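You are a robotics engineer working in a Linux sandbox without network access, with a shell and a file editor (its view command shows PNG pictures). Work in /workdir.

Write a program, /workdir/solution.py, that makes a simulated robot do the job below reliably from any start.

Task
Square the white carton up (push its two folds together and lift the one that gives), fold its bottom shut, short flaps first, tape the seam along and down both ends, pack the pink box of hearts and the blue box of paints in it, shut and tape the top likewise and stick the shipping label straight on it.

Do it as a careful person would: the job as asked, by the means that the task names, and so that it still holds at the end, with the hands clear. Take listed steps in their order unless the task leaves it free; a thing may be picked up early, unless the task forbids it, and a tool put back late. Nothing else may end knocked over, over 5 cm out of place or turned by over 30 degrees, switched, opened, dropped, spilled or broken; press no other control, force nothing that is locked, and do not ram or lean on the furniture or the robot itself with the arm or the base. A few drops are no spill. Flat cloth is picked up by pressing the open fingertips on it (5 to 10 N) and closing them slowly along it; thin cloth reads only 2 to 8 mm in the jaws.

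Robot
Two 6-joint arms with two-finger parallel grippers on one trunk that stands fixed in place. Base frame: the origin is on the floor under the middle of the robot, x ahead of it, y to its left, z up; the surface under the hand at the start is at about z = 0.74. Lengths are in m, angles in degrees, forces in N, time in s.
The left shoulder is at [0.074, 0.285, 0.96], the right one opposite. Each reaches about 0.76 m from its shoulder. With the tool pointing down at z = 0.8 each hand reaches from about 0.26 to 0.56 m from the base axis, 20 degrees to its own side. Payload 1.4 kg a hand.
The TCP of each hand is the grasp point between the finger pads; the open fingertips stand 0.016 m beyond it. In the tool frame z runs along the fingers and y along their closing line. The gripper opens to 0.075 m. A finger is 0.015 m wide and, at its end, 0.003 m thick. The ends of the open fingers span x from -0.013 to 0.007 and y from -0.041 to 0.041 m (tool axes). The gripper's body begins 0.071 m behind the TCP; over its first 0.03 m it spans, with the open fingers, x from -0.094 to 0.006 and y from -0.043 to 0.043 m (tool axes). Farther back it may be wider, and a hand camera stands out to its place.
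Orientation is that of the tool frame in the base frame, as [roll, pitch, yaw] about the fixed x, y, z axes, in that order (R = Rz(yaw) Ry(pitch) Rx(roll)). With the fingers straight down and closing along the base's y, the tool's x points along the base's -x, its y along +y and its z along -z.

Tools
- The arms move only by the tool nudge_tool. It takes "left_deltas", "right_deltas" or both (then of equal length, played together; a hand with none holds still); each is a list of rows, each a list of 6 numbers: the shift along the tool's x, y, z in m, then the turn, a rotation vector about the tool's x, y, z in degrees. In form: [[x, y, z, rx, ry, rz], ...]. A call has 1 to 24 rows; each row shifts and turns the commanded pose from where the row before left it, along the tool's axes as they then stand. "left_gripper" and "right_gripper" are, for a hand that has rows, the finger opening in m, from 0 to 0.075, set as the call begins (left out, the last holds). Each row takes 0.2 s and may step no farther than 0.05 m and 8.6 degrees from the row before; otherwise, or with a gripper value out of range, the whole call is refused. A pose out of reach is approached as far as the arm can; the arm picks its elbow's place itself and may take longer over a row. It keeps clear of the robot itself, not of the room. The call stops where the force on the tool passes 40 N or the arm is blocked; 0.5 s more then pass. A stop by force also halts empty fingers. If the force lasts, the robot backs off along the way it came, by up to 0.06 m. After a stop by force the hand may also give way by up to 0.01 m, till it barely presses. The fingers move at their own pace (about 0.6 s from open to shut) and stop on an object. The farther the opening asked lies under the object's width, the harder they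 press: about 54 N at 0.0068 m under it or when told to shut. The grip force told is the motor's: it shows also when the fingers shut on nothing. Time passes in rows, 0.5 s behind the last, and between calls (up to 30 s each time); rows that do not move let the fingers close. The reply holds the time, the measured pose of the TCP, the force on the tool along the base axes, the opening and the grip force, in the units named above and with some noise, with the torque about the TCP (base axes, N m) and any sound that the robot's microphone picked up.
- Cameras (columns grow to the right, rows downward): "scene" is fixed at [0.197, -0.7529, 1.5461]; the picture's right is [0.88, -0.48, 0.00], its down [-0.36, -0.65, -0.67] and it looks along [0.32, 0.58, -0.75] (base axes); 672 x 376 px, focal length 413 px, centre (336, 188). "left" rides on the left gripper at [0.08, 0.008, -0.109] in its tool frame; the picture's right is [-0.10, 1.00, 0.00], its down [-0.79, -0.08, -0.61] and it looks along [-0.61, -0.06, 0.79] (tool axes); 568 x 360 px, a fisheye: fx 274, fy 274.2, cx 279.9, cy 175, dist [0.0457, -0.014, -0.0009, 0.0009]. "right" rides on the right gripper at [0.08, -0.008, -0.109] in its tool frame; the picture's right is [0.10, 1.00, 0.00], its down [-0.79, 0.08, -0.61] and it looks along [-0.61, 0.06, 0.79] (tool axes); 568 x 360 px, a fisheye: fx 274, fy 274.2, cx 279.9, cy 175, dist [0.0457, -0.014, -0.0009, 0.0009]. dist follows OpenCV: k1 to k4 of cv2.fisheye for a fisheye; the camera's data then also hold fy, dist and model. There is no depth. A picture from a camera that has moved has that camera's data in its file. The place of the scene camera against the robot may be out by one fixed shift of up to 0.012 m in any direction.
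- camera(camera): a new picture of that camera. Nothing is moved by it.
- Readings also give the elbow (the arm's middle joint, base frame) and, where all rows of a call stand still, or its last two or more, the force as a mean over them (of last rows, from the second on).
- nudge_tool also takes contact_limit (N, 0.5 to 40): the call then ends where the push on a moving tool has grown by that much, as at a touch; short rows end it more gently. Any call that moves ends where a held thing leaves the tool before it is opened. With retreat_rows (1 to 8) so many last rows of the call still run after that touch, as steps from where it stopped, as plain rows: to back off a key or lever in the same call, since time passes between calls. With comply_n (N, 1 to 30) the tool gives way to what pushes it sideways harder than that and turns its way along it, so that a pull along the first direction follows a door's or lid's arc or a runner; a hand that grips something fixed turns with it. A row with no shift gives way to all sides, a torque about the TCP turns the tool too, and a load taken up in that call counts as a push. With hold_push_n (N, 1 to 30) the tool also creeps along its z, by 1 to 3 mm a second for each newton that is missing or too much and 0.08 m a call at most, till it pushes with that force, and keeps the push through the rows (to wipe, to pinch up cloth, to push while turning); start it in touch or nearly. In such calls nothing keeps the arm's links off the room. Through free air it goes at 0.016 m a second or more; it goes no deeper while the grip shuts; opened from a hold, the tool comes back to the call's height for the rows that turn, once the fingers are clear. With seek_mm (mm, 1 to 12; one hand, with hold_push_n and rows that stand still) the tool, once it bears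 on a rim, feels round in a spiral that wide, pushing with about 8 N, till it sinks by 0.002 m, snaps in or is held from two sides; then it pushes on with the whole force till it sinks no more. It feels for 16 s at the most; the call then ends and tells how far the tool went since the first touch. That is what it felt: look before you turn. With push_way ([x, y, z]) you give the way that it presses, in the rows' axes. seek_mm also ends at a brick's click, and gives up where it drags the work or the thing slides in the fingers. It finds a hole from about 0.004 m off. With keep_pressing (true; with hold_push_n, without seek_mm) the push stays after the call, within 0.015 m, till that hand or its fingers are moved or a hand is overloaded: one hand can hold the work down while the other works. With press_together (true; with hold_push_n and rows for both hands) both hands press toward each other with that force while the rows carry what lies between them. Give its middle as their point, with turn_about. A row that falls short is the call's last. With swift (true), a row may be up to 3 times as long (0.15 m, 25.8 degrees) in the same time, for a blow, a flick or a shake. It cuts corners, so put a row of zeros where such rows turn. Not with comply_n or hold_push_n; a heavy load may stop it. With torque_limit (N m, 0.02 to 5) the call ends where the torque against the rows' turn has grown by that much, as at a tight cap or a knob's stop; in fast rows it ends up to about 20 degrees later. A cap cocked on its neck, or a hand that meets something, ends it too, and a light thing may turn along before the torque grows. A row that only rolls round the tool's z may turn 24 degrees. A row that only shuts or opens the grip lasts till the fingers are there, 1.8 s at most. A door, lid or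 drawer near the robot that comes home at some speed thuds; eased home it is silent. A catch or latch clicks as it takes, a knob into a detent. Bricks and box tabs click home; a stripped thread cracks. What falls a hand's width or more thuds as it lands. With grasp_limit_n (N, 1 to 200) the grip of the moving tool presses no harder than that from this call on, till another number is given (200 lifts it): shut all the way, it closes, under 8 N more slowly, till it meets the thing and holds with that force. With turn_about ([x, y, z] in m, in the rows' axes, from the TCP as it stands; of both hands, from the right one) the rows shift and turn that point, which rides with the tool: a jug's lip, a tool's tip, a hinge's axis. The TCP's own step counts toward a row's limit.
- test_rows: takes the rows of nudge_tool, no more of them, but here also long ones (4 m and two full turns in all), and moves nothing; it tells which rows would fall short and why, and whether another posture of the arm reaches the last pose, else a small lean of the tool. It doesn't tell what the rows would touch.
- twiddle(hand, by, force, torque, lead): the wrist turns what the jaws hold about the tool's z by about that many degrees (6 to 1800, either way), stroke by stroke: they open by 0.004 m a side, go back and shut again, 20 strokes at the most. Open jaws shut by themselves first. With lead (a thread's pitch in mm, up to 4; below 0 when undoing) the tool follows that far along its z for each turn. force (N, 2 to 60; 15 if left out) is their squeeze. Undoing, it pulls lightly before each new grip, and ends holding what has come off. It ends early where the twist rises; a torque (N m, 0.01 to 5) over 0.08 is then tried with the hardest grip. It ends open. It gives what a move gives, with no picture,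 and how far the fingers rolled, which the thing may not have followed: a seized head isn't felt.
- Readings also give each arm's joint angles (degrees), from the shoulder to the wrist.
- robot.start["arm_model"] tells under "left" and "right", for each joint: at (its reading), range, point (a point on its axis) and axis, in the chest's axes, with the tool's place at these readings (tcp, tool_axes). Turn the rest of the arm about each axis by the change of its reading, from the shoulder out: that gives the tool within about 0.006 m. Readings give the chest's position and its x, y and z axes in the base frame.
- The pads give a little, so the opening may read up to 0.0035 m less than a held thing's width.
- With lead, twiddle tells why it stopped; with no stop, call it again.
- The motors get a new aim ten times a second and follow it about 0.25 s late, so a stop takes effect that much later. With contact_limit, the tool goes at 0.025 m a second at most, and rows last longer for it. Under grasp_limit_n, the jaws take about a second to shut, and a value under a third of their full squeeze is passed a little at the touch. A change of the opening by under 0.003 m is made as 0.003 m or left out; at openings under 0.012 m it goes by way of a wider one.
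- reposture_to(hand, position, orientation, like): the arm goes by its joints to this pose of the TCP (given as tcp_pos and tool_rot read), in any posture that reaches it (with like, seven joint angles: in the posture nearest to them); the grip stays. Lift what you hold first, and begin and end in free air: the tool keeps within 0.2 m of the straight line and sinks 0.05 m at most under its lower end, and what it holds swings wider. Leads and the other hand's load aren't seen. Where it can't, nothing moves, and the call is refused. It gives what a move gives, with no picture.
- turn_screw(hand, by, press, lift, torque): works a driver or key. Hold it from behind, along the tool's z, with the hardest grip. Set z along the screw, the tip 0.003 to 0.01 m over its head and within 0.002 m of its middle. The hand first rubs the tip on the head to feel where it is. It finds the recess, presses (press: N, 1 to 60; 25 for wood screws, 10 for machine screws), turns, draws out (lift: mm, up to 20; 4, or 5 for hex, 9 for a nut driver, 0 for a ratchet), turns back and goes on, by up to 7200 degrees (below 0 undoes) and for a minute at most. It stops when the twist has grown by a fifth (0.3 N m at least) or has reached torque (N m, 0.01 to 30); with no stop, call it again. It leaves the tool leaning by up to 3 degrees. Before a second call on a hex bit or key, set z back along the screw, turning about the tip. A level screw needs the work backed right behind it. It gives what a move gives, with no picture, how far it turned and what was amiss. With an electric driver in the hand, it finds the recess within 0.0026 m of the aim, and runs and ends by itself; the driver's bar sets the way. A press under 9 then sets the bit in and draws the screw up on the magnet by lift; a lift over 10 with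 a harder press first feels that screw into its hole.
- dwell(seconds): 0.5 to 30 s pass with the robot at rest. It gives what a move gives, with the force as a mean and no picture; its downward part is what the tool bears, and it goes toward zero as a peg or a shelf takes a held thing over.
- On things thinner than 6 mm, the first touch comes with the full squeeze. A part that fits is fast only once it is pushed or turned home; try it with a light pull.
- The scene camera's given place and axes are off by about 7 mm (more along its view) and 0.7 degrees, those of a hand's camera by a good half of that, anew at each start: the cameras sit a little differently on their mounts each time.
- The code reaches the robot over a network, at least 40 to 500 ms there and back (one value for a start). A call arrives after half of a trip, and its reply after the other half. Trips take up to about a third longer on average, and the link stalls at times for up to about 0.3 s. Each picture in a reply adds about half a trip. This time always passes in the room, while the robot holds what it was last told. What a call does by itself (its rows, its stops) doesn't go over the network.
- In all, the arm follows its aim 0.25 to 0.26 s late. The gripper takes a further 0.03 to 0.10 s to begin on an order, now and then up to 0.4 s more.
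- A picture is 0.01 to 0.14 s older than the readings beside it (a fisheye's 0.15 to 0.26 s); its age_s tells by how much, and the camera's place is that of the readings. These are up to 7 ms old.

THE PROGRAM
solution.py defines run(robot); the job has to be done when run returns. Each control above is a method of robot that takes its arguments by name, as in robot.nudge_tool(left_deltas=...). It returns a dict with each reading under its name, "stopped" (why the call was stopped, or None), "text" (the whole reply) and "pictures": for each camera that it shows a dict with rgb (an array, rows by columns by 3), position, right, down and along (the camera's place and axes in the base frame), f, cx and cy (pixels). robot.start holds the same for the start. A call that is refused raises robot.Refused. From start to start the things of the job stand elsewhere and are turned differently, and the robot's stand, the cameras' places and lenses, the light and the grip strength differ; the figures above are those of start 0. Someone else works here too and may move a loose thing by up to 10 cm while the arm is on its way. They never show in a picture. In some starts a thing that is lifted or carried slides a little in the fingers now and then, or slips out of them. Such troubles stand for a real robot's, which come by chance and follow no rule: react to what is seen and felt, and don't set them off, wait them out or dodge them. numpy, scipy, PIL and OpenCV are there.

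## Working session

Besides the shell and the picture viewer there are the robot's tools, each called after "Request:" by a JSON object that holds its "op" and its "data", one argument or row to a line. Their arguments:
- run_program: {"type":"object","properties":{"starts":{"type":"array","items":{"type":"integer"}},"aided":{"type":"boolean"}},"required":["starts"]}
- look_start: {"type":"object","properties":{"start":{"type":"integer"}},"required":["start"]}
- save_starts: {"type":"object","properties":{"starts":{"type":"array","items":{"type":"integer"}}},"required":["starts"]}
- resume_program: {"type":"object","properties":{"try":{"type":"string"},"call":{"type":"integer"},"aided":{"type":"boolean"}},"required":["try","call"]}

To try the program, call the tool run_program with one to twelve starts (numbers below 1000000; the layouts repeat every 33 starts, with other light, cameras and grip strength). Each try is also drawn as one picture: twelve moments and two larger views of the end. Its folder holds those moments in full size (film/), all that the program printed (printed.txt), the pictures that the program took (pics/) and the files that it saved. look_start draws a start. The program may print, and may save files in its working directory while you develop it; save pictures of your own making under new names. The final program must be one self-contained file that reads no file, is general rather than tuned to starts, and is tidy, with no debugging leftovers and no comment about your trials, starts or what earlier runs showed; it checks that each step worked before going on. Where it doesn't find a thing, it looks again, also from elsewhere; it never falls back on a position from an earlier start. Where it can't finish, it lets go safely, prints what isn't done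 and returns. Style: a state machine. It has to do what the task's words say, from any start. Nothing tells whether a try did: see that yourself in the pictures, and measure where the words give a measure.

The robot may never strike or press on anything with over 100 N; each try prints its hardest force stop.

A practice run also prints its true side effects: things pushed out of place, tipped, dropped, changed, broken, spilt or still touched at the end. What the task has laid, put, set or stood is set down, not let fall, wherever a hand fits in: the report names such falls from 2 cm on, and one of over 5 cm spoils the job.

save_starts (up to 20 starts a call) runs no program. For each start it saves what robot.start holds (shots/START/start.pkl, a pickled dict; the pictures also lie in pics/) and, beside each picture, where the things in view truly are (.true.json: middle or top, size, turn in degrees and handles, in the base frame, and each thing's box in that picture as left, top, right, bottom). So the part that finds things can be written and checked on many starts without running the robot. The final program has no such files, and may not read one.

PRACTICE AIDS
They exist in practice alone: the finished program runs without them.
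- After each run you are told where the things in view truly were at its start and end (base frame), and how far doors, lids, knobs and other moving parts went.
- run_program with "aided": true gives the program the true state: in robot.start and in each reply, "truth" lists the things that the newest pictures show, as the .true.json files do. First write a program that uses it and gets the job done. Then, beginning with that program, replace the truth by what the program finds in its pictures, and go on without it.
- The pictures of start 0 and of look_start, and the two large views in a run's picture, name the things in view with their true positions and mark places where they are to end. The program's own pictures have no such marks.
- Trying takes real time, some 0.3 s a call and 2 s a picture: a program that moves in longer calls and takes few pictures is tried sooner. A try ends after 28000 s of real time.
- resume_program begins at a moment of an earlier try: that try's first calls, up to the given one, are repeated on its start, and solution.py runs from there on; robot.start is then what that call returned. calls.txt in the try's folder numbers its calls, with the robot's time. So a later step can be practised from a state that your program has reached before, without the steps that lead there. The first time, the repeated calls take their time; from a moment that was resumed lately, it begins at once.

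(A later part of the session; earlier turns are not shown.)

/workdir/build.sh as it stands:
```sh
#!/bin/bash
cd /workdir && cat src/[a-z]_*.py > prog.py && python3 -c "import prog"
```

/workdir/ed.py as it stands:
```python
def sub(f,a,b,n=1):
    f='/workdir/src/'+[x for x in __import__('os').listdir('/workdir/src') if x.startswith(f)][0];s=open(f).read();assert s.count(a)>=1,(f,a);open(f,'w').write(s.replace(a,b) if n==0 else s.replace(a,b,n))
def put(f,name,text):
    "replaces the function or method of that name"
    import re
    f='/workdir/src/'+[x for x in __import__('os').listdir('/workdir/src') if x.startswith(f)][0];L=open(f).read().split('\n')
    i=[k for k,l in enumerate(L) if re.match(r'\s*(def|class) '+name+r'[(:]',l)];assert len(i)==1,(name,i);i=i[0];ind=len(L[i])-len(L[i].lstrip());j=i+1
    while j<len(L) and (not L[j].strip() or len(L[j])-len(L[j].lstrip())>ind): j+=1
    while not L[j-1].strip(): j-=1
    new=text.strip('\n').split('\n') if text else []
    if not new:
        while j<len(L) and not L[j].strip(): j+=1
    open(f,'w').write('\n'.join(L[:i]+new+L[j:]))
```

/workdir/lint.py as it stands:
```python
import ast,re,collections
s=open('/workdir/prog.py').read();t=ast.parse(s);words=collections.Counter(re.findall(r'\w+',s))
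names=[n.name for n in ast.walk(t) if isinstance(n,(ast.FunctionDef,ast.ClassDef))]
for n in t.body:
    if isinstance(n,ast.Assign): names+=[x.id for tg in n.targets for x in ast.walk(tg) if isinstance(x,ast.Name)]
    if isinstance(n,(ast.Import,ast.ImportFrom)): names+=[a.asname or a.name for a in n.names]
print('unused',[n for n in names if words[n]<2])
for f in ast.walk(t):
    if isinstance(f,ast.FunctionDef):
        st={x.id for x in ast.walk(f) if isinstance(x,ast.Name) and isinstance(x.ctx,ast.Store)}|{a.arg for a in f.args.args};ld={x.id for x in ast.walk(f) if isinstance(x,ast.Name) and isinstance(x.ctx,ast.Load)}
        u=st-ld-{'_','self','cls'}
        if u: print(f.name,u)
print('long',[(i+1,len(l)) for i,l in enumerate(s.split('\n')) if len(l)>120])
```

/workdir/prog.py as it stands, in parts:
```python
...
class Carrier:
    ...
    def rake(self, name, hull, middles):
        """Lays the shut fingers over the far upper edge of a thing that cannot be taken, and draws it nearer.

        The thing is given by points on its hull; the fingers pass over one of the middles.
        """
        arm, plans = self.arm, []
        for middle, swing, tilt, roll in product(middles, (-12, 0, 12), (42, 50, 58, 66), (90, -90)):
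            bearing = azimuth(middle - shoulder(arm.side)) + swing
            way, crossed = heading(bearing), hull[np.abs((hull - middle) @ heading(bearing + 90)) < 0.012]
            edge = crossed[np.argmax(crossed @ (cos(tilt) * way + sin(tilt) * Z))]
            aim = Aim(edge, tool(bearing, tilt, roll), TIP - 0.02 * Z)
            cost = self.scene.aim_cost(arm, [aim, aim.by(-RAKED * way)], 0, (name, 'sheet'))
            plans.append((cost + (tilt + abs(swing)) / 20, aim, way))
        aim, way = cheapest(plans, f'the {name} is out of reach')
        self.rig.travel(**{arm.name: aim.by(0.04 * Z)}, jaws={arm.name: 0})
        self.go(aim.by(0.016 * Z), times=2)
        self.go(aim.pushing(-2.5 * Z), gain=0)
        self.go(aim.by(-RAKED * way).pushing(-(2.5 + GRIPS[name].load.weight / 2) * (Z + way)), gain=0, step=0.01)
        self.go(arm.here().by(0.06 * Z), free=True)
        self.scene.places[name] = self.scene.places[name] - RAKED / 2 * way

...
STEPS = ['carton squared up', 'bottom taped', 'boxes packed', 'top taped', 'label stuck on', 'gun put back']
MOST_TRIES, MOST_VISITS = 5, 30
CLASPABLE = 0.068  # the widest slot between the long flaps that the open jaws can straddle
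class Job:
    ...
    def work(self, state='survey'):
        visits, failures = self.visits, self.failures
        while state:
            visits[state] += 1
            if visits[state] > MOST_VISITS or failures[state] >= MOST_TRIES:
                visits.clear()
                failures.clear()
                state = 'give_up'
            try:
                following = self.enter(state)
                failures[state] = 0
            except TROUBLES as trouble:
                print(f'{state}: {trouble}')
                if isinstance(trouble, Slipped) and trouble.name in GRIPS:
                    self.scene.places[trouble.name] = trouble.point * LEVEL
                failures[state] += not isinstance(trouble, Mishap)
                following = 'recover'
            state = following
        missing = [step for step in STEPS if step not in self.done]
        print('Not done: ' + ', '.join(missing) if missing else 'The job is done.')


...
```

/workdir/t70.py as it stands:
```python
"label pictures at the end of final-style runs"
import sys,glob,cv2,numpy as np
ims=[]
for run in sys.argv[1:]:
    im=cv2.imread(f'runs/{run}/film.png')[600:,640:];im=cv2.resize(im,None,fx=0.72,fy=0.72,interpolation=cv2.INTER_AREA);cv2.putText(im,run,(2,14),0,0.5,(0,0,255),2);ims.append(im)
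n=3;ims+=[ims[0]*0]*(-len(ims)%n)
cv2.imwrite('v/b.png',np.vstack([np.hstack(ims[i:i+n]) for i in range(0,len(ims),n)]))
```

View /workdir/runs/128_start193/film.png

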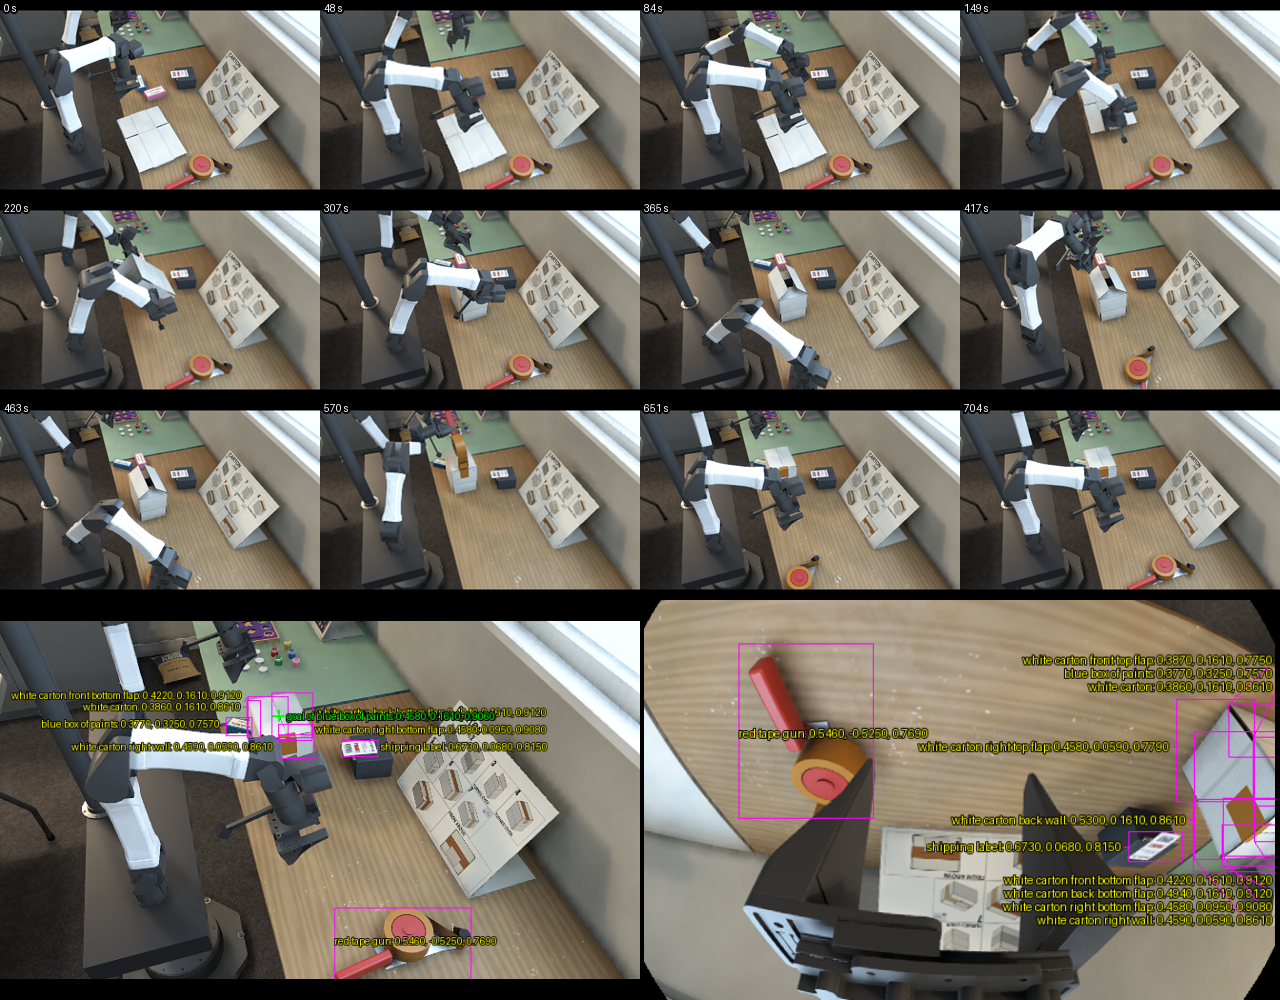

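```bash
cd /workdir && python3 - <<'E'
import sys; sys.path.insert(0,'/workdir')
from ed import *
sub('z',"MOST_TRIES, MOST_VISITS = 5, 30","MOST_TRIES, MOST_RECOVERIES, MOST_VISITS = 5, 14, 40")
sub('z',"""            if visits[state] > MOST_VISITS or failures[state] >= MOST_TRIES:""","""            most = MOST_RECOVERIES if state == 'recover' else MOST_TRIES
            if visits[state] > MOST_VISITS or failures[state] >= most:""")
sub('h',"""            edge = crossed[np.argmax(""","""            if not len(crossed):
                continue
            edge = crossed[np.argmax(""")
E
./build.sh; python3 lint.py; diff keep/v126.py prog.py; python3 -c "import prog"; cp prog.py solution.py; cp prog.py keep/v129.py; grep -n "def cheapest" -A7 prog.py
```

```text
unused []
long []
1855a1856,1857
>             if not len(crossed):
>                 continue
2859c2861
< MOST_TRIES, MOST_VISITS = 5, 30
---
> MOST_TRIES, MOST_RECOVERIES, MOST_VISITS = 5, 14, 40
3130c3132,3133
<             if visits[state] > MOST_VISITS or failures[state] >= MOST_TRIES:
---
>             most = MOST_RECOVERIES if state == 'recover' else MOST_TRIES
>             if visits[state] > MOST_VISITS or failures[state] >= most:
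115:def cheapest(plans, failure):
116-    """The plan with the least cost, which is its first item, without that cost."""
117-    best = min(plans, key=lambda plan: plan[0], default=[np.inf])
118-    if not np.isfinite(best[0]):
119-        raise OutOfReach(failure)
120-    return best[1:]
121-
122-
```

Request:
{"op": "run_program", "data": {
  "starts": [226,200,202,206,207,208,209,215,223,227]
}}

```text
start 226: the program ran to its end; ended at 1313 s after 693 calls; force stops 0; side effects: none; picture: runs/129_start226/film.png
truly, at the start (base frame, m): white carton middle [0.389, -0.192, 0.742], turned -82.0 degrees; pink box of hearts middle [0.501, 0.006, 0.76], turned -82.0 degrees; white carton inside top [0.345, -0.198, 0.813], turned -82.0 degrees; blue box of paints middle [0.44, 0.117, 0.757], turned -1.0 degrees; shipping label middle [0.673, 0.068, 0.815], turned -99.0 degrees; white carton left bottom flap middle [0.304, -0.173, 0.748], turned to 0.0 degrees (shut 90.0, open 0.0); white carton front bottom flap middle [0.304, -0.204, 0.742], turned to 0.0 degrees (shut 90.0, open 0.0); white carton back bottom flap middle [0.323, -0.342, 0.751], turned to 0.0 degrees (shut 90.0, open 0.0); white carton left wall middle [0.385, -0.162, 0.748], turned to 2.0 degrees (shut 90.0, open 0.0); white carton back wall middle [0.409, -0.33, 0.751], turned to 178.0 degrees (shut 90.0, open 0.0); white carton right bottom flap middle [0.331, -0.372, 0.744], turned to -0.0 degrees (shut 90.0, open 0.0); white carton right wall middle [0.413, -0.36, 0.744], turned to 2.0 degrees (shut 90.0, open 0.0); white carton left top flap middle [0.467, -0.151, 0.748], turned to 0.0 degrees (shut 90.0, open 0.0); white carton front top flap middle [0.475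, -0.18, 0.742], turned to 0.0 degrees (shut 90.0, open 0.0); white carton back top flap middle [0.494, -0.319, 0.751], turned to 0.0 degrees (shut 90.0, open 0.0); white carton right top flap middle [0.495, -0.349, 0.744], turned to -0.0 degrees (shut 90.0, open 0.0)
truly, at the end (base frame, m): white carton middle [0.524, -0.078, 0.792], turned -87.0 degrees; shipping label middle [0.424, -0.081, 0.845], turned -178.0 degrees; white carton right top flap middle [0.455, -0.148, 0.839], turned to 89.8 degrees (shut 90.0, open 0.0); white carton right wall middle [0.457, -0.183, 0.792], turned to 89.8 degrees (shut 90.0, open 0.0); white carton back top flap middle [0.416, -0.083, 0.843], turned to 90.1 degrees (shut 90.0, open 0.0); white carton back wall middle [0.38, -0.085, 0.792], turned to 90.2 degrees (shut 90.0, open 0.0); white carton front top flap middle [0.488, -0.08, 0.843], turned to 90.1 degrees (shut 90.0, open 0.0); red tape gun middle [0.538, -0.521, 0.769], turned 8.0 degrees; white carton left top flap middle [0.449, -0.015, 0.839], turned to 89.8 degrees (shut 90.0, open 0.0); white carton left wall middle [0.447, 0.02, 0.792], turned to 89.8 degrees (shut 90.0, open 0.0)
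truly, parts that move: white carton left bottom flap turns from 90 (shut) to 0 (open) degrees: 0 at the start, 0 to 114.3 on the way, 89.7 at the end; white carton front bottom flap turns from 90 (shut) to 0 (open) degrees: 0 at the start, -5.5 to 90.3 on the way, 90 at the end; white carton back bottom flap turns from 90 (shut) to 0 (open) degrees: 0 at the start, -3.2 to 90.3 on the way, 90 at the end; white carton left wall turns from 90 (shut) to 0 (open) degrees: 2 at the start, 2 to 135 on the way, 89.8 at the end; white carton back wall turns from 90 (shut) to 0 (open) degrees: 178 at the start, 45 to 178 on the way, 90.2 at the end; white carton right bottom flap turns from 90 (shut) to 0 (open) degrees: -0 at the start, -0.1 to 127.1 on the way, 89.7 at the end; white carton right wall turns from 90 (shut) to 0 (open) degrees: 2 at the start, 2 to 135 on the way, 89.8 at the end; white carton left top flap turns from 90 (shut) to 0 (open) degrees: 0 at the start, -1.4 to 102.9 on the way, 89.8 at the end
Tape at the bottom, on the right wall, the seam and the left wall: [0.061 0.199 0.058] m
pack: the blue box slipped out of the hand
fold_long_flaps: a long flap has not stayed folded
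Tape at the top, on the right wall, the seam and the left wall: [0.08  0.199 0.08 ] m
The label is turned by -1 degrees and lies 0.003 m from its goal.
The job is done.

start 200: the program ran to its end; ended at 1791 s after 903 calls; force stops 0; side effects: none; picture: runs/129_start200/film.png
truly, at the start (base frame, m): white carton middle [0.477, -0.194, 0.742], turned -58.0 degrees; pink box of hearts middle [0.447, 0.044, 0.76], turned 173.0 degrees; white carton inside top [0.439, -0.218, 0.813], turned -58.0 degrees; blue box of paints middle [0.518, 0.235, 0.757], turned -123.0 degrees; shipping label middle [0.607, -0.002, 0.815], turned -60.0 degrees; white carton left bottom flap middle [0.391, -0.212, 0.748], turned to 0.0 degrees (shut 90.0, open 0.0); white carton front bottom flap middle [0.404, -0.24, 0.742], turned to 0.0 degrees (shut 90.0, open 0.0); white carton left wall middle [0.461, -0.168, 0.748], turned to 2.0 degrees (shut 90.0, open 0.0); white carton left top flap middle [0.531, -0.125, 0.748], turned to 0.0 degrees (shut 90.0, open 0.0); white carton front top flap middle [0.55, -0.148, 0.742], turned to 0.0 degrees (shut 90.0, open 0.0); white carton back bottom flap middle [0.478, -0.358, 0.751], turned to 0.0 degrees (shut 90.0, open 0.0); white carton back wall middle [0.551, -0.313, 0.751], turned to 178.0 degrees (shut 90.0, open 0.0); white carton back top flap middle [0.624, -0.267, 0.751], turned to 0.0 degrees (shut 90.0, open 0.0)
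truly, at the end (base frame, m): white carton middle [0.479, -0.121, 0.792], turned -73.0 degrees; shipping label middle [0.383, -0.15, 0.845], turned -162.0 degrees; white carton right top flap middle [0.43, -0.205, 0.839], turned to 89.7 degrees (shut 90.0, open 0.0); white carton right wall middle [0.44, -0.239, 0.792], turned to 89.9 degrees (shut 90.0, open 0.0); white carton back top flap middle [0.376, -0.153, 0.843], turned to 90.0 degrees (shut 90.0, open 0.0); white carton back wall middle [0.342, -0.163, 0.792], turned to 90.1 degrees (shut 90.0, open 0.0); white carton front top flap middle [0.445, -0.131, 0.843], turned to 90.0 degrees (shut 90.0, open 0.0); white carton left top flap middle [0.391, -0.079, 0.839], turned to 89.7 degrees (shut 90.0, open 0.0); white carton left wall middle [0.381, -0.045, 0.792], turned to 89.9 degrees (shut 90.0, open 0.0); red tape gun middle [0.639, -0.588, 0.769], turned 14.0 degrees
truly, parts that move: white carton left bottom flap turns from 90 (shut) to 0 (open) degrees: 0 at the start, 0 to 123.4 on the way, 89.7 at the end; white carton front bottom flap turns from 90 (shut) to 0 (open) degrees: 0 at the start, 0 to 90.3 on the way, 90 at the end; white carton left wall turns from 90 (shut) to 0 (open) degrees: 2 at the start, 2 to 135.1 on the way, 89.9 at the end; white carton left top flap turns from 90 (shut) to 0 (open) degrees: 0 at the start, -0.7 to 102.8 on the way, 89.7 at the end; white carton front top flap turns from 90 (shut) to 0 (open) degrees: 0 at the start, -0.1 to 90.3 on the way, 90 at the end; white carton back bottom flap turns from 90 (shut) to 0 (open) degrees: 0 at the start, 0 to 90.3 on the way, 90 at the end; white carton back wall turns from 90 (shut) to 0 (open) degrees: 178 at the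 start, 45 to 178 on the way, 90.1 at the end; white carton back top flap turns from 90 (shut) to 0 (open) degrees: 0 at the start, -0.1 to 90.3 on the way, 90 at the end
Tape at the bottom, on the right wall, the seam and the left wall: [0.058 0.199 0.059] m
Tape at the top, on the right wall, the seam and the left wall: [0.08  0.199 0.08 ] m
The label is turned by 1 degrees and lies 0.003 m from its goal.
The job is done.

start 202: the program ran to its end; ended at 1698 s after 801 calls; force stops 0; side effects: none; picture: runs/129_start202/film.png
truly, at the start (base frame, m): white carton middle [0.48, -0.098, 0.742], turned -79.0 degrees; pink box of hearts middle [0.444, 0.095, 0.76], turned -94.0 degrees; white carton inside top [0.436, -0.107, 0.813], turned -79.0 degrees; blue box of paints middle [0.462, 0.263, 0.757], turned -64.0 degrees; shipping label middle [0.617, 0.244, 0.815], turned -75.0 degrees; white carton front bottom flap middle [0.395, -0.114, 0.742], turned to 0.0 degrees (shut 90.0, open 0.0); white carton left bottom flap middle [0.394, -0.084, 0.748], turned to 0.0 degrees (shut 90.0, open 0.0); white carton back bottom flap middle [0.422, -0.252, 0.751], turned to 0.0 degrees (shut 90.0, open 0.0); white carton right bottom flap middle [0.431, -0.281, 0.744], turned to -0.0 degrees (shut 90.0, open 0.0); white carton left wall middle [0.474, -0.069, 0.748], turned to 2.0 degrees (shut 90.0, open 0.0); white carton back wall middle [0.506, -0.236, 0.751], turned to 178.0 degrees (shut 90.0, open 0.0); white carton right wall middle [0.512, -0.265, 0.744], turned to 2.0 degrees (shut 90.0, open 0.0); white carton left top flap middle [0.555, -0.053, 0.748], turned to 0.0 degrees (shut 90.0, open 0.0); white carton front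 top flap middle [0.565, -0.082, 0.742], turned to 0.0 degrees (shut 90.0, open 0.0); white carton back top flap middle [0.591, -0.219, 0.751], turned to 0.0 degrees (shut 90.0, open 0.0); label feeder middle [0.648, 0.252, 0.777], turned -75.0 degrees
truly, at the end (base frame, m): shipping label middle [0.429, -0.086, 0.845], turned 180.0 degrees; white carton right top flap middle [0.452, -0.153, 0.839], turned to 89.7 degrees (shut 90.0, open 0.0); white carton right wall middle [0.454, -0.188, 0.792], turned to 87.3 degrees (shut 90.0, open 0.0); white carton back top flap middle [0.418, -0.09, 0.843], turned to 90.1 degrees (shut 90.0, open 0.0); red tape gun middle [0.559, -0.425, 0.769], turned 20.0 degrees; white carton back wall middle [0.382, -0.09, 0.792], turned to 92.7 degrees (shut 90.0, open 0.0); white carton front top flap middle [0.49, -0.083, 0.843], turned to 90.1 degrees (shut 90.0, open 0.0); label feeder middle [0.648, 0.252, 0.777], turned -75.0 degrees; white carton left wall middle [0.454, 0.015, 0.792], turned to 87.3 degrees (shut 90.0, open 0.0)
truly, parts that move: white carton front bottom flap turns from 90 (shut) to 0 (open) degrees: 0 at the start, -4.7 to 90.3 on the way, 90 at the end; white carton left bottom flap turns from 90 (shut) to 0 (open) degrees: 0 at the start, 0 to 111.7 on the way, 89.7 at the end; white carton back bottom flap turns from 90 (shut) to 0 (open) degrees: 0 at the start, -2.4 to 90.3 on the way, 90 at the end; white carton right bottom flap turns from 90 (shut) to 0 (open) degrees: -0 at the start, -0 to 123 on the way, 89.7 at the end; white carton left wall turns from 90 (shut) to 0 (open) degrees: 2 at the start, 2 to 135 on the way, 87.3 at the end; white carton back wall turns from 90 (shut) to 0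 (open) degrees: 178 at the start, 45 to 178 on the way, 92.7 at the end; white carton right wall turns from 90 (shut) to 0 (open) degrees: 2 at the start, 2 to 135 on the way, 87.3 at the end; white carton left top flap turns from 90 (shut) to 0 (open) degrees: 0 at the start, -1.6 to 102.8 on the way, 89.7 at the end
tape: the tape is not cut
Tape at the bottom, on the right wall, the seam and the left wall: [0.062 0.199 0.058] m
tape: the gun slipped out of the hand
Tape at the top, on the right wall, the seam and the left wall: [0.08  0.199 0.08 ] m
The label is turned by 0 degrees and lies 0.004 m from its goal.
The job is done.

start 206: the program ran to its end; ended at 1243 s after 620 calls; force stops 0; side effects: none; picture: runs/129_start206/film.png
truly, at the start (base frame, m): white carton middle [0.48, -0.112, 0.742], turned -86.0 degrees; pink box of hearts middle [0.478, 0.11, 0.76], turned -106.0 degrees; white carton inside top [0.436, -0.115, 0.813], turned -86.0 degrees; blue box of paints middle [0.486, 0.293, 0.757], turned -135.0 degrees; shipping label middle [0.637, 0.17, 0.815], turned -90.0 degrees; white carton front bottom flap middle [0.394, -0.118, 0.742], turned to 0.0 degrees (shut 90.0, open 0.0); white carton back bottom flap middle [0.404, -0.257, 0.751], turned to 0.0 degrees (shut 90.0, open 0.0); white carton left bottom flap middle [0.396, -0.088, 0.748], turned to 0.0 degrees (shut 90.0, open 0.0); white carton back wall middle [0.49, -0.251, 0.751], turned to 178.0 degrees (shut 90.0, open 0.0); white carton left wall middle [0.478, -0.081, 0.748], turned to 2.0 degrees (shut 90.0, open 0.0); white carton left top flap middle [0.56, -0.075, 0.748], turned to 0.0 degrees (shut 90.0, open 0.0); white carton front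 top flap middle [0.566, -0.105, 0.742], turned to 0.0 degrees (shut 90.0, open 0.0); white carton back top flap middle [0.577, -0.245, 0.751], turned to 0.0 degrees (shut 90.0, open 0.0); red tape gun middle [0.508, -0.456, 0.769], turned 10.0 degrees
truly, at the end (base frame, m): white carton middle [0.511, -0.073, 0.792], turned -85.0 degrees; shipping label middle [0.41, -0.084, 0.845], turned -177.0 degrees; white carton right top flap middle [0.445, -0.146, 0.839], turned to 89.8 degrees (shut 90.0, open 0.0); white carton right wall middle [0.448, -0.181, 0.792], turned to 89.4 degrees (shut 90.0, open 0.0); white carton back top flap middle [0.403, -0.083, 0.843], turned to 90.1 degrees (shut 90.0, open 0.0); red tape gun middle [0.507, -0.458, 0.769], turned 10.0 degrees; white carton back wall middle [0.368, -0.086, 0.792], turned to 90.6 degrees (shut 90.0, open 0.0); white carton front top flap middle [0.475, -0.076, 0.843], turned to 90.1 degrees (shut 90.0, open 0.0); white carton left top flap middle [0.434, -0.014, 0.839], turned to 89.8 degrees (shut 90.0, open 0.0); white carton left wall middle [0.431, 0.022, 0.792], turned to 89.4 degrees (shut 90.0, open 0.0); label feeder middle [0.67, 0.17, 0.777], turned -90.0 degrees
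truly, parts that move: white carton front bottom flap turns from 90 (shut) to 0 (open) degrees: 0 at the start, -5.2 to 90.3 on the way, 90 at the end; white carton back bottom flap turns from 90 (shut) to 0 (open) degrees: 0 at the start, -3 to 90.3 on the way, 90 at the end; white carton left bottom flap turns from 90 (shut) to 0 (open) degrees: 0 at the start, 0 to 112.3 on the way, 89.7 at the end; white carton back wall turns from 90 (shut) to 0 (open) degrees: 178 at the start, 45 to 178 on the way, 90.6 at the end; white carton left wall turns from 90 (shut) to 0 (open) degrees: 2 at the start, 2 to 135 on the way, 89.4 at the end; white carton left top flap turns from 90 (shut) to 0 (open) degrees: 0 at the start, -1.5 to 102.9 on the way, 89.8 at the end; white carton front top flap turns from 90 (shut) to 0 (open) degrees: 0 at the start, -1.1 to 90.3 on the way, 90.1 at the end; white carton back top flap turns from 90 (shut) to 0 (open) degrees: 0 at the start, -0.9 to 90.3 on the way, 90.1 at the end
Tape at the bottom, on the right wall, the seam and the left wall: [0.058 0.199 0.058] m
Tape at the top, on the right wall, the seam and the left wall: [0.08  0.199 0.08 ] m
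The label is turned by 0 degrees and lies 0.007 m from its goal.
The job is done.

start 207: the program ran to its end; ended at 1711 s after 846 calls; force stops 0; side effects: none; picture: runs/129_start207/film.png
truly, at the start (base frame, m): pink box of hearts middle [0.503, 0.27, 0.76], turned 41.0 degrees; white carton inside top [0.473, -0.012, 0.813], turned -112.0 degrees; blue box of paints middle [0.37, 0.251, 0.757], turned -12.0 degrees; shipping label middle [0.655, 0.244, 0.815], turned -65.0 degrees; white carton back bottom flap middle [0.381, -0.126, 0.751], turned to 0.0 degrees (shut 90.0, open 0.0); white carton right bottom flap middle [0.374, -0.155, 0.744], turned to -0.0 degrees (shut 90.0, open 0.0); white carton front bottom flap middle [0.434, 0.004, 0.742], turned to 0.0 degrees (shut 90.0, open 0.0); white carton left bottom flap middle [0.449, 0.03, 0.748], turned to 0.0 degrees (shut 90.0, open 0.0); white carton back wall middle [0.461, -0.158, 0.751], turned to 178.0 degrees (shut 90.0, open 0.0); white carton right wall middle [0.45, -0.187, 0.744], turned to 2.0 degrees (shut 90.0, open 0.0); white carton left wall middle [0.526, -0.001, 0.748], turned to 2.0 degrees (shut 90.0, open 0.0); white carton back top flap middle [0.541, -0.191, 0.751], turned to 0.0 degrees (shut 90.0, open 0.0); white carton right top flap middle [0.526, -0.217, 0.744], turned to -0.0 degrees (shut 90.0, open 0.0); white carton front top flap middle [0.594, -0.061, 0.742], turned to 0.0 degrees (shut 90.0, open 0.0); white carton left top flap middle [0.602, -0.032, 0.748], turned to 0.0 degrees (shut 90.0, open 0.0); label feeder middle [0.685, 0.258, 0.777], turned -65.0 degrees
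truly, at the end (base frame, m): white carton middle [0.511, -0.064, 0.792], turned -84.0 degrees; shipping label middle [0.655, 0.244, 0.815], turned -65.0 degrees; white carton right top flap middle [0.447, -0.137, 0.841], turned to 87.0 degrees (shut 90.0, open 0.0); white carton right wall middle [0.451, -0.173, 0.792], turned to 89.8 degrees (shut 90.0, open 0.0); white carton back top flap middle [0.397, -0.076, 0.865], turned to 51.9 degrees (shut 90.0, open 0.0); white carton back wall middle [0.369, -0.079, 0.792], turned to 90.2 degrees (shut 90.0, open 0.0); white carton front top flap middle [0.484, -0.066, 0.865], turned to 51.9 degrees (shut 90.0, open 0.0); red tape gun middle [0.605, -0.424, 0.769], turned 94.0 degrees; white carton left top flap middle [0.433, -0.005, 0.841], turned to 87.0 degrees (shut 90.0, open 0.0); white carton left wall middle [0.429, 0.03, 0.792], turned to 89.8 degrees (shut 90.0, open 0.0); label feeder middle [0.685, 0.258, 0.777], turned -65.0 degrees
truly, parts that move: white carton back bottom flap turns from 90 (shut) to 0 (open) degrees: 0 at the start, -0.9 to 90.3 on the way, 90 at the end; white carton right bottom flap turns from 90 (shut) to 0 (open) degrees: -0 at the start, -0 to 122.2 on the way, 89.7 at the end; white carton front bottom flap turns from 90 (shut) to 0 (open) degrees: 0 at the start, -0.5 to 90.3 on the way, 90 at the end; white carton left bottom flap turns from 90 (shut) to 0 (open) degrees: 0 at the start, 0 to 130 on the way, 89.7 at the end; white carton back wall turns from 90 (shut) to 0 (open) degrees: 178 at the start, 45 to 178 on the way, 90.2 at the end; white carton right wall turns from 90 (shut) to 0 (open) degrees: 2 at the start, 2 to 135 on the way, 89.8 at the end; white carton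 left wall turns from 90 (shut) to 0 (open) degrees: 2 at the start, 2 to 135 on the way, 89.8 at the end; white carton back top flap turns from 90 (shut) to 0 (open) degrees: 0 at the start, -0.6 to 90.3 on the way, 51.9 at the end
Tape at the bottom, on the right wall, the seam and the left wall: [0.059 0.199 0.058] m
tape: the gun slipped out of the hand
tape: the gun slipped out of the hand
fetch_gun: the gun is not seen under the hand
fetch_gun: the gun is not seen under the hand
fetch_gun: the gun is not seen under the hand
fetch_gun: the gun is not seen under the hand
fetch_gun: the gun is not seen under the hand
fetch_gun: the gun is not seen under the hand
fetch_gun: the gun is not seen under the hand
fetch_gun: the gun is not seen under the hand
fetch_gun: the gun is not seen under the hand
fetch_gun: the gun is not seen under the hand
Not done: top taped, label stuck on, gun put back

start 208: the program ran to its end; ended at 1327 s after 615 calls; force stops 0; side effects: none; picture: runs/129_start208/film.png
truly, at the start (base frame, m): white carton middle [0.483, -0.066, 0.742], turned -108.0 degrees; pink box of hearts middle [0.481, 0.165, 0.76], turned 110.0 degrees; white carton inside top [0.44, -0.052, 0.813], turned -108.0 degrees; blue box of paints middle [0.437, 0.323, 0.757], turned -134.0 degrees; shipping label middle [0.705, 0.195, 0.815], turned -57.0 degrees; white carton back bottom flap middle [0.358, -0.173, 0.751], turned to 0.0 degrees (shut 90.0, open 0.0); white carton front bottom flap middle [0.401, -0.039, 0.742], turned to 0.0 degrees (shut 90.0, open 0.0); white carton left bottom flap middle [0.413, -0.012, 0.748], turned to 0.0 degrees (shut 90.0, open 0.0); white carton right bottom flap middle [0.353, -0.202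, 0.744], turned to -0.0 degrees (shut 90.0, open 0.0); white carton back wall middle [0.44, -0.199, 0.751], turned to 178.0 degrees (shut 90.0, open 0.0); white carton left wall middle [0.492, -0.037, 0.748], turned to 2.0 degrees (shut 90.0, open 0.0); white carton right wall middle [0.431, -0.228, 0.744], turned to 2.0 degrees (shut 90.0, open 0.0); white carton back top flap middle [0.523, -0.225, 0.751], turned to 0.0 degrees (shut 90.0, open 0.0); white carton front top flap middle [0.565, -0.092, 0.742], turned to 0.0 degrees (shut 90.0, open 0.0); white carton left top flap middle [0.571, -0.062, 0.748], turned to 0.0 degrees (shut 90.0, open 0.0); white carton right top flap middle [0.51, -0.253, 0.744], turned to -0.0 degrees (shut 90.0, open 0.0)
truly, at the end (base frame, m): shipping label middle [0.417, -0.085, 0.845], turned -177.0 degrees; white carton right top flap middle [0.452, -0.146, 0.839], turned to 89.7 degrees (shut 90.0, open 0.0); white carton right wall middle [0.455, -0.182, 0.792], turned to 89.7 degrees (shut 90.0, open 0.0); white carton back top flap middle [0.412, -0.083, 0.843], turned to 90.1 degrees (shut 90.0, open 0.0); red tape gun middle [0.556, -0.424, 0.769], turned -2.0 degrees; white carton back wall middle [0.376, -0.086, 0.792], turned to 90.3 degrees (shut 90.0, open 0.0); white carton front top flap middle [0.484, -0.077, 0.843], turned to 90.0 degrees (shut 90.0, open 0.0); label feeder middle [0.733, 0.213, 0.777], turned -57.0 degrees
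truly, parts that move: white carton back bottom flap turns from 90 (shut) to 0 (open) degrees: 0 at the start, -1.5 to 90.3 on the way, 90 at the end; white carton front bottom flap turns from 90 (shut) to 0 (open) degrees: 0 at the start, -4.8 to 90.3 on the way, 90 at the end; white carton left bottom flap turns from 90 (shut) to 0 (open) degrees: 0 at the start, 0 to 112 on the way, 89.7 at the end; white carton right bottom flap turns from 90 (shut) to 0 (open) degrees: -0 at the start, -0 to 127.5 on the way, 89.7 at the end; white carton back wall turns from 90 (shut) to 0 (open) degrees: 178 at the start, 45 to 178 on the way, 90.3 at the end; white carton left wall turns from 90 (shut) to 0 (open) degrees: 2 at the start, 2 to 135 on the way, 89.7 at the end; white carton right wall turns from 90 (shut) to 0 (open) degrees: 2 at the start, 2 to 135 on the way, 89.7 at the end; white carton back top flap turns from 90 (shut) to 0 (open) degrees: 0 at the start, -0.2 to 90.3 on the way, 90.1 at the end
clear_work_place: a hand fell short of its way
Tape at the bottom, on the right wall, the seam and the left wall: [0.061 0.199 0.059] m
Tape at the top, on the right wall, the seam and the left wall: [0.08  0.199 0.08 ] m
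The label is turned by 0 degrees and lies 0.003 m from its goal.
The job is done.

start 209: the program ran to its end; ended at 1380 s after 639 calls; force stops 0; side effects: none; picture: runs/129_start209/film.png
truly, at the start (base frame, m): white carton middle [0.353, -0.032, 0.742], turned -75.0 degrees; pink box of hearts middle [0.33, 0.167, 0.76], turned 158.0 degrees; white carton inside top [0.31, -0.044, 0.813], turned -75.0 degrees; blue box of paints middle [0.413, 0.394, 0.757], turned 32.0 degrees; shipping label middle [0.542, 0.226, 0.815], turned -62.0 degrees; white carton left wall middle [0.345, -0.003, 0.748], turned to 2.0 degrees (shut 90.0, open 0.0); white carton left bottom flap middle [0.266, -0.024, 0.748], turned to 0.0 degrees (shut 90.0, open 0.0); white carton front bottom flap middle [0.269, -0.054, 0.742], turned to 0.0 degrees (shut 90.0, open 0.0); white carton back wall middle [0.389, -0.168, 0.751], turned to 178.0 degrees (shut 90.0, open 0.0); white carton back bottom flap middle [0.305, -0.19, 0.751], turned to 0.0 degrees (shut 90.0, open 0.0); white carton left top flap middle [0.425, 0.018, 0.748], turned to 0.0 degrees (shut 90.0, open 0.0); white carton front top flap middle [0.436, -0.01, 0.742], turned to 0.0 degrees (shut 90.0, open 0.0); white carton right wall middle [0.396, -0.197, 0.744], turned to 2.0 degrees (shut 90.0, open 0.0); white carton back top flap middle [0.472, -0.146, 0.751], turned to 0.0 degrees (shut 90.0, open 0.0); label feeder middle [0.571, 0.241, 0.777], turned -62.0 degrees; red tape gun middle [0.515, -0.354, 0.769], turned 21.0 degrees
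truly, at the end (base frame, m): shipping label middle [0.41, -0.078, 0.845], turned -176.0 degrees; white carton right top flap middle [0.441, -0.14, 0.839], turned to 89.8 degrees (shut 90.0, open 0.0); white carton right wall middle [0.443, -0.175, 0.792], turned to 89.8 degrees (shut 90.0, open 0.0); red tape gun middle [0.517, -0.353, 0.769], turned 21.0 degrees; white carton back top flap middle [0.4, -0.076, 0.843], turned to 90.1 degrees (shut 90.0, open 0.0); label feeder middle [0.571, 0.241, 0.777], turned -62.0 degrees; white carton back wall middle [0.364, -0.079, 0.792], turned to 90.2 degrees (shut 90.0, open 0.0); white carton front top flap middle [0.472, -0.071, 0.843], turned to 90.1 degrees (shut 90.0, open 0.0)
truly, parts that move: white carton left wall turns from 90 (shut) to 0 (open) degrees: 2 at the start, 2 to 135.1 on the way, 89.8 at the end; white carton left bottom flap turns from 90 (shut) to 0 (open) degrees: 0 at the start, 0 to 124.1 on the way, 89.7 at the end; white carton front bottom flap turns from 90 (shut) to 0 (open) degrees: 0 at the start, -0.1 to 90.3 on the way, 90.1 at the end; white carton back wall turns from 90 (shut) to 0 (open) degrees: 178 at the start, 45 to 178 on the way, 90.2 at the end; white carton back bottom flap turns from 90 (shut) to 0 (open) degrees: 0 at the start, -0.2 to 90.3 on the way, 89.8 at the end; white carton left top flap turns from 90 (shut) to 0 (open) degrees: 0 at the start, -1.9 to 102.8 on the way, 89.8 at the end; white carton front top flap turns from 90 (shut) to 0 (open) degrees: 0 at the start, -0.5 to 90.3 on the way, 90.1 at the end; white carton right wall turns from 90 (shut) to 0 (open) degrees: 2 at the start, 2 to 135.1 on the way, 89.8 at the end
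Tape at the bottom, on the right wall, the seam and the left wall: [0.064 0.199 0.059] m
Tape at the top, on the right wall, the seam and the left wall: [0.08  0.199 0.08 ] m
The label is turned by 0 degrees and lies 0.004 m from its goal.
The job is done.

start 215: the program ran to its end; ended at 1283 s after 650 calls; force stops 0; side effects: none; picture: runs/129_start215/film.png
truly, at the start (base frame, m): pink box of hearts middle [0.485, 0.168, 0.76], turned -114.0 degrees; white carton inside top [0.444, -0.031, 0.813], turned -102.0 degrees; blue box of paints middle [0.717, 0.008, 0.757], turned -170.0 degrees; shipping label middle [0.645, 0.21, 0.815], turned -67.0 degrees; white carton back bottom flap middle [0.375, -0.159, 0.751], turned to 0.0 degrees (shut 90.0, open 0.0); white carton right bottom flap middle [0.372, -0.189, 0.744], turned to -0.0 degrees (shut 90.0, open 0.0); white carton front bottom flap middle [0.403, -0.022, 0.742], turned to 0.0 degrees (shut 90.0, open 0.0); white carton back wall middle [0.459, -0.177, 0.751], turned to 178.0 degrees (shut 90.0, open 0.0); white carton left bottom flap middle [0.413, 0.006, 0.748], turned to 0.0 degrees (shut 90.0, open 0.0); white carton right wall middle [0.453, -0.207, 0.744], turned to 2.0 degrees (shut 90.0, open 0.0); white carton left wall middle [0.494, -0.01, 0.748], turned to 2.0 degrees (shut 90.0, open 0.0); white carton back top flap middle [0.544, -0.194, 0.751], turned to 0.0 degrees (shut 90.0, open 0.0); white carton right top flap middle [0.534, -0.223, 0.744], turned to -0.0 degrees (shut 90.0, open 0.0); white carton front top flap middle [0.572, -0.058, 0.742], turned to 0.0 degrees (shut 90.0, open 0.0); white carton left top flap middle [0.575, -0.027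, 0.748], turned to 0.0 degrees (shut 90.0, open 0.0); label feeder middle [0.675, 0.223, 0.777], turned -67.0 degrees
truly, at the end (base frame, m): white carton middle [0.522, -0.071, 0.792], turned -86.0 degrees; shipping label middle [0.423, -0.08, 0.845], turned -175.0 degrees; white carton right top flap middle [0.455, -0.143, 0.839], turned to 89.8 degrees (shut 90.0, open 0.0); white carton right wall middle [0.457, -0.179, 0.792], turned to 89.0 degrees (shut 90.0, open 0.0); white carton back top flap middle [0.414, -0.081, 0.843], turned to 90.1 degrees (shut 90.0, open 0.0); white carton back wall middle [0.379, -0.083, 0.792], turned to 91.0 degrees (shut 90.0, open 0.0); white carton front top flap middle [0.486, -0.073, 0.843], turned to 90.1 degrees (shut 90.0, open 0.0); red tape gun middle [0.634, -0.476, 0.769], turned 33.0 degrees; label feeder middle [0.675, 0.223, 0.777], turned -67.0 degrees
truly, parts that move: white carton back bottom flap turns from 90 (shut) to 0 (open) degrees: 0 at the start, -1.5 to 90.3 on the way, 90 at the end; white carton right bottom flap turns from 90 (shut) to 0 (open) degrees: -0 at the start, -0 to 123.5 on the way, 89.7 at the end; white carton front bottom flap turns from 90 (shut) to 0 (open) degrees: 0 at the start, -3.4 to 90.3 on the way, 90 at the end; white carton back wall turns from 90 (shut) to 0 (open) degrees: 178 at the start, 45 to 178 on the way, 91 at the end; white carton left bottom flap turns from 90 (shut) to 0 (open) degrees: 0 at the start, 0 to 124 on the way, 89.7 at the end; white carton right wall turns from 90 (shut) to 0 (open) degrees: 2 at the start, 2 to 135 on the way, 89 at the end; white carton left wall turns from 90 (shut) to 0 (open) degrees: 2 at the start, 2 to 135 on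 the way, 89 at the end; white carton back top flap turns from 90 (shut) to 0 (open) degrees: 0 at the start, -0.4 to 90.3 on the way, 90.1 at the end
Tape at the bottom, on the right wall, the seam and the left wall: [0.059 0.199 0.061] m
Tape at the top, on the right wall, the seam and the left wall: [0.08  0.199 0.08 ] m
The label is turned by 1 degrees and lies 0.001 m from its goal.
The job is done.

start 223: the program ran to its end; ended at 1080 s after 632 calls; force stops 0; side effects: none; picture: runs/129_start223/film.png
truly, at the start (base frame, m): white carton middle [0.393, -0.21, 0.742], turned -119.0 degrees; pink box of hearts middle [0.334, -0.01, 0.76], turned -48.0 degrees; white carton inside top [0.354, -0.189, 0.813], turned -119.0 degrees; blue box of paints middle [0.386, 0.13, 0.757], turned 165.0 degrees; shipping label middle [0.563, 0.115, 0.815], turned -90.0 degrees; white carton front bottom flap middle [0.318, -0.169, 0.742], turned to 0.0 degrees (shut 90.0, open 0.0); white carton left bottom flap middle [0.335, -0.144, 0.748], turned to 0.0 degrees (shut 90.0, open 0.0); white carton back bottom flap middle [0.25, -0.292, 0.751], turned to 0.0 degrees (shut 90.0, open 0.0); white carton left wall middle [0.408, -0.184, 0.748], turned to 2.0 degrees (shut 90.0, open 0.0); white carton back wall middle [0.326, -0.333, 0.751], turned to 178.0 degrees (shut 90.0, open 0.0); white carton right bottom flap middle [0.239, -0.32, 0.744], turned to -0.0 degrees (shut 90.0, open 0.0); white carton right wall middle [0.312, -0.36, 0.744], turned to 2.0 degrees (shut 90.0, open 0.0); white carton front top flap middle [0.469, -0.252, 0.742], turned to 0.0 degrees (shut 90.0, open 0.0); white carton left top flap middle [0.48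, -0.224, 0.748], turned to 0.0 degrees (shut 90.0, open 0.0); white carton back top flap middle [0.402, -0.375, 0.751], turned to 0.0 degrees (shut 90.0, open 0.0); white carton right top flap middle [0.384, -0.399, 0.744], turned to -0.0 degrees (shut 90.0, open 0.0)
truly, at the end (base frame, m): white carton middle [0.446, 0.012, 0.792], turned -90.0 degrees; pink box of hearts middle [0.4, 0.322, 0.767], turned -10.0 degrees; blue box of paints middle [0.278, 0.319, 0.757], turned 53.0 degrees; shipping label middle [0.563, 0.115, 0.815], turned -90.0 degrees; white carton left top flap middle [0.373, 0.111, 0.875], turned to 1.4 degrees (shut 90.0, open 0.0); white carton right top flap middle [0.375, -0.092, 0.875], turned to -0.0 degrees (shut 90.0, open 0.0); white carton left wall middle [0.373, 0.112, 0.793], turned to 89.1 degrees (shut 90.0, open 0.0); white carton right wall middle [0.375, -0.092, 0.793], turned to 89.1 degrees (shut 90.0, open 0.0); red tape gun middle [0.431, -0.574, 0.769], turned 7.0 degrees; white carton left bottom flap middle [0.374, 0.076, 0.746], turned to 89.8 degrees (shut 90.0, open 0.0); white carton back top flap middle [0.303, 0.009, 0.879], turned to 0.8 degrees (shut 90.0, open 0.0); white carton front top flap middle [0.446, 0.012, 0.879], turned to 0.6 degrees (shut 90.0, open 0.0); white carton back wall middle [0.302, 0.009, 0.793], turned to 90.9 degrees (shut 90.0, open 0.0); label feeder middle [0.596, 0.115, 0.777], turned -90.0 degrees; white carton back bottom flap middle [0.338, 0.009, 0.742], turned to 89.9 degrees (shut 90.0, open 0.0)
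truly, parts that move: white carton front bottom flap turns from 90 (shut) to 0 (open) degrees: 0 at the start, -1.6 to 90.3 on the way, 90.1 at the end; white carton left bottom flap turns from 90 (shut) to 0 (open) degrees: 0 at the start, 0 to 113.9 on the way, 89.8 at the end; white carton back bottom flap turns from 90 (shut) to 0 (open) degrees: 0 at the start, -1.5 to 90.3 on the way, 89.9 at the end; white carton left wall turns from 90 (shut) to 0 (open) degrees: 2 at the start, 2 to 135.1 on the way, 89.1 at the end; white carton back wall turns from 90 (shut) to 0 (open) degrees: 178 at the start, 45 to 178 on the way, 90.9 at the end; white carton right bottom flap turns from 90 (shut) to 0 (open) degrees: -0 at the start, -0.4 to 123 on the way, 89.8 at the end; white carton right wall turns from 90 (shut) to 0 (open) degrees: 2 at the start, 2 to 135.1 on the way, 89.1 at the end; white carton front top flap turns from 90 (shut) to 0 (open) degrees: 0 at the start, -1.2 to 1.7 on the way, 0.6 at the end
clear_work_place: the blue box slipped out of the hand
Tape at the bottom, on the right wall, the seam and the left wall: [0.061 0.199 0.058] m
pack: the pink box slipped out of the hand
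pack: the pink box does not keep still
pack: the pink box does not keep still
pack: the pink box does not keep still
pack: the pink box does not keep still
pack: the pink box does not keep still
Not done: boxes packed, top taped, label stuck on

start 227: the program ran to its end; ended at 1186 s after 641 calls; force stops 0; side effects: none; picture: runs/129_start227/film.png
truly, at the start (base frame, m): white carton middle [0.472, -0.16, 0.742], turned -83.0 degrees; pink box of hearts middle [0.403, 0.091, 0.76], turned -93.0 degrees; white carton inside top [0.428, -0.166, 0.813], turned -83.0 degrees; blue box of paints middle [0.451, 0.206, 0.757], turned -84.0 degrees; shipping label middle [0.652, 0.104, 0.815], turned -94.0 degrees; white carton left bottom flap middle [0.386, -0.141, 0.748], turned to 0.0 degrees (shut 90.0, open 0.0); white carton front bottom flap middle [0.386, -0.171, 0.742], turned to 0.0 degrees (shut 90.0, open 0.0); white carton left wall middle [0.468, -0.13, 0.748], turned to 2.0 degrees (shut 90.0, open 0.0); white carton back bottom flap middle [0.405, -0.31, 0.751], turned to 0.0 degrees (shut 90.0, open 0.0); white carton right bottom flap middle [0.412, -0.34, 0.744], turned to -0.0 degrees (shut 90.0, open 0.0); white carton back wall middle [0.49, -0.299, 0.751], turned to 178.0 degrees (shut 90.0, open 0.0); white carton left top flap middle [0.55, -0.12, 0.748], turned to 0.0 degrees (shut 90.0, open 0.0); white carton front top flap middle [0.558, -0.149, 0.742], turned to 0.0 degrees (shut 90.0, open 0.0); white carton back top flap middle [0.576, -0.288, 0.751], turned to 0.0 degrees (shut 90.0, open 0.0); red tape gun middle [0.489, -0.467, 0.769], turned 12.0 degrees
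truly, at the end (base frame, m): white carton middle [0.526, -0.079, 0.792], turned -86.0 degrees; shipping label middle [0.43, -0.084, 0.845], turned -176.0 degrees; white carton right top flap middle [0.458, -0.15, 0.839], turned to 89.9 degrees (shut 90.0, open 0.0); white carton right wall middle [0.461, -0.185, 0.792], turned to 89.9 degrees (shut 90.0, open 0.0); red tape gun middle [0.493, -0.47, 0.769], turned 12.0 degrees; white carton back top flap middle [0.418, -0.086, 0.843], turned to 90.2 degrees (shut 90.0, open 0.0); white carton back wall middle [0.382, -0.088, 0.792], turned to 90.1 degrees (shut 90.0, open 0.0); white carton front top flap middle [0.49, -0.081, 0.843], turned to 90.1 degrees (shut 90.0, open 0.0); white carton left top flap middle [0.45, -0.018, 0.839], turned to 89.9 degrees (shut 90.0, open 0.0); white carton left wall middle [0.447, 0.018, 0.792], turned to 89.9 degrees (shut 90.0, open 0.0); label feeder middle [0.685, 0.102, 0.777], turned -94.0 degrees
truly, parts that move: white carton left bottom flap turns from 90 (shut) to 0 (open) degrees: 0 at the start, 0 to 112.1 on the way, 89.7 at the end; white carton front bottom flap turns from 90 (shut) to 0 (open) degrees: 0 at the start, -2.7 to 90.3 on the way, 90 at the end; white carton left wall turns from 90 (shut) to 0 (open) degrees: 2 at the start, 2 to 135 on the way, 89.9 at the end; white carton back bottom flap turns from 90 (shut) to 0 (open) degrees: 0 at the start, -2.3 to 90.3 on the way, 90 at the end; white carton right bottom flap turns from 90 (shut) to 0 (open) degrees: -0 at the start, -0 to 123.9 on the way, 89.7 at the end; white carton back wall turns from 90 (shut) to 0 (open) degrees: 178 at the start, 45 to 178 on the way, 90.1 at the end; white carton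 left top flap turns from 90 (shut) to 0 (open) degrees: 0 at the start, -1.7 to 102.8 on the way, 89.9 at the end; white carton front top flap turns from 90 (shut) to 0 (open) degrees: 0 at the start, -0.1 to 90.3 on the way, 90.1 at the end
Tape at the bottom, on the right wall, the seam and the left wall: [0.059 0.199 0.059] m
fold_long_flaps: a long flap has not stayed folded
Tape at the top, on the right wall, the seam and the left wall: [0.08  0.199 0.08 ] m
The label is turned by 0 degrees and lies 0.005 m from its goal.
The job is done.
```

```bash
cd /workdir && cmp solution.py keep/v129.py && echo same && python3 -m py_compile solution.py && wc -l solution.py && ls runs | grep '^129_' && timeout 100 python3 t70.py 129_start{226,200,202,206,208,209,215,227}; ls -la v/b.png
```

```text
same
3152 solution.py
129_start200
129_start202
129_start206
129_start207
129_start208
129_start209
129_start215
129_start223
129_start226
129_start227
-rw-r--r-- 1 agent agent 1499667 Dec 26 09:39 v/b.png
```

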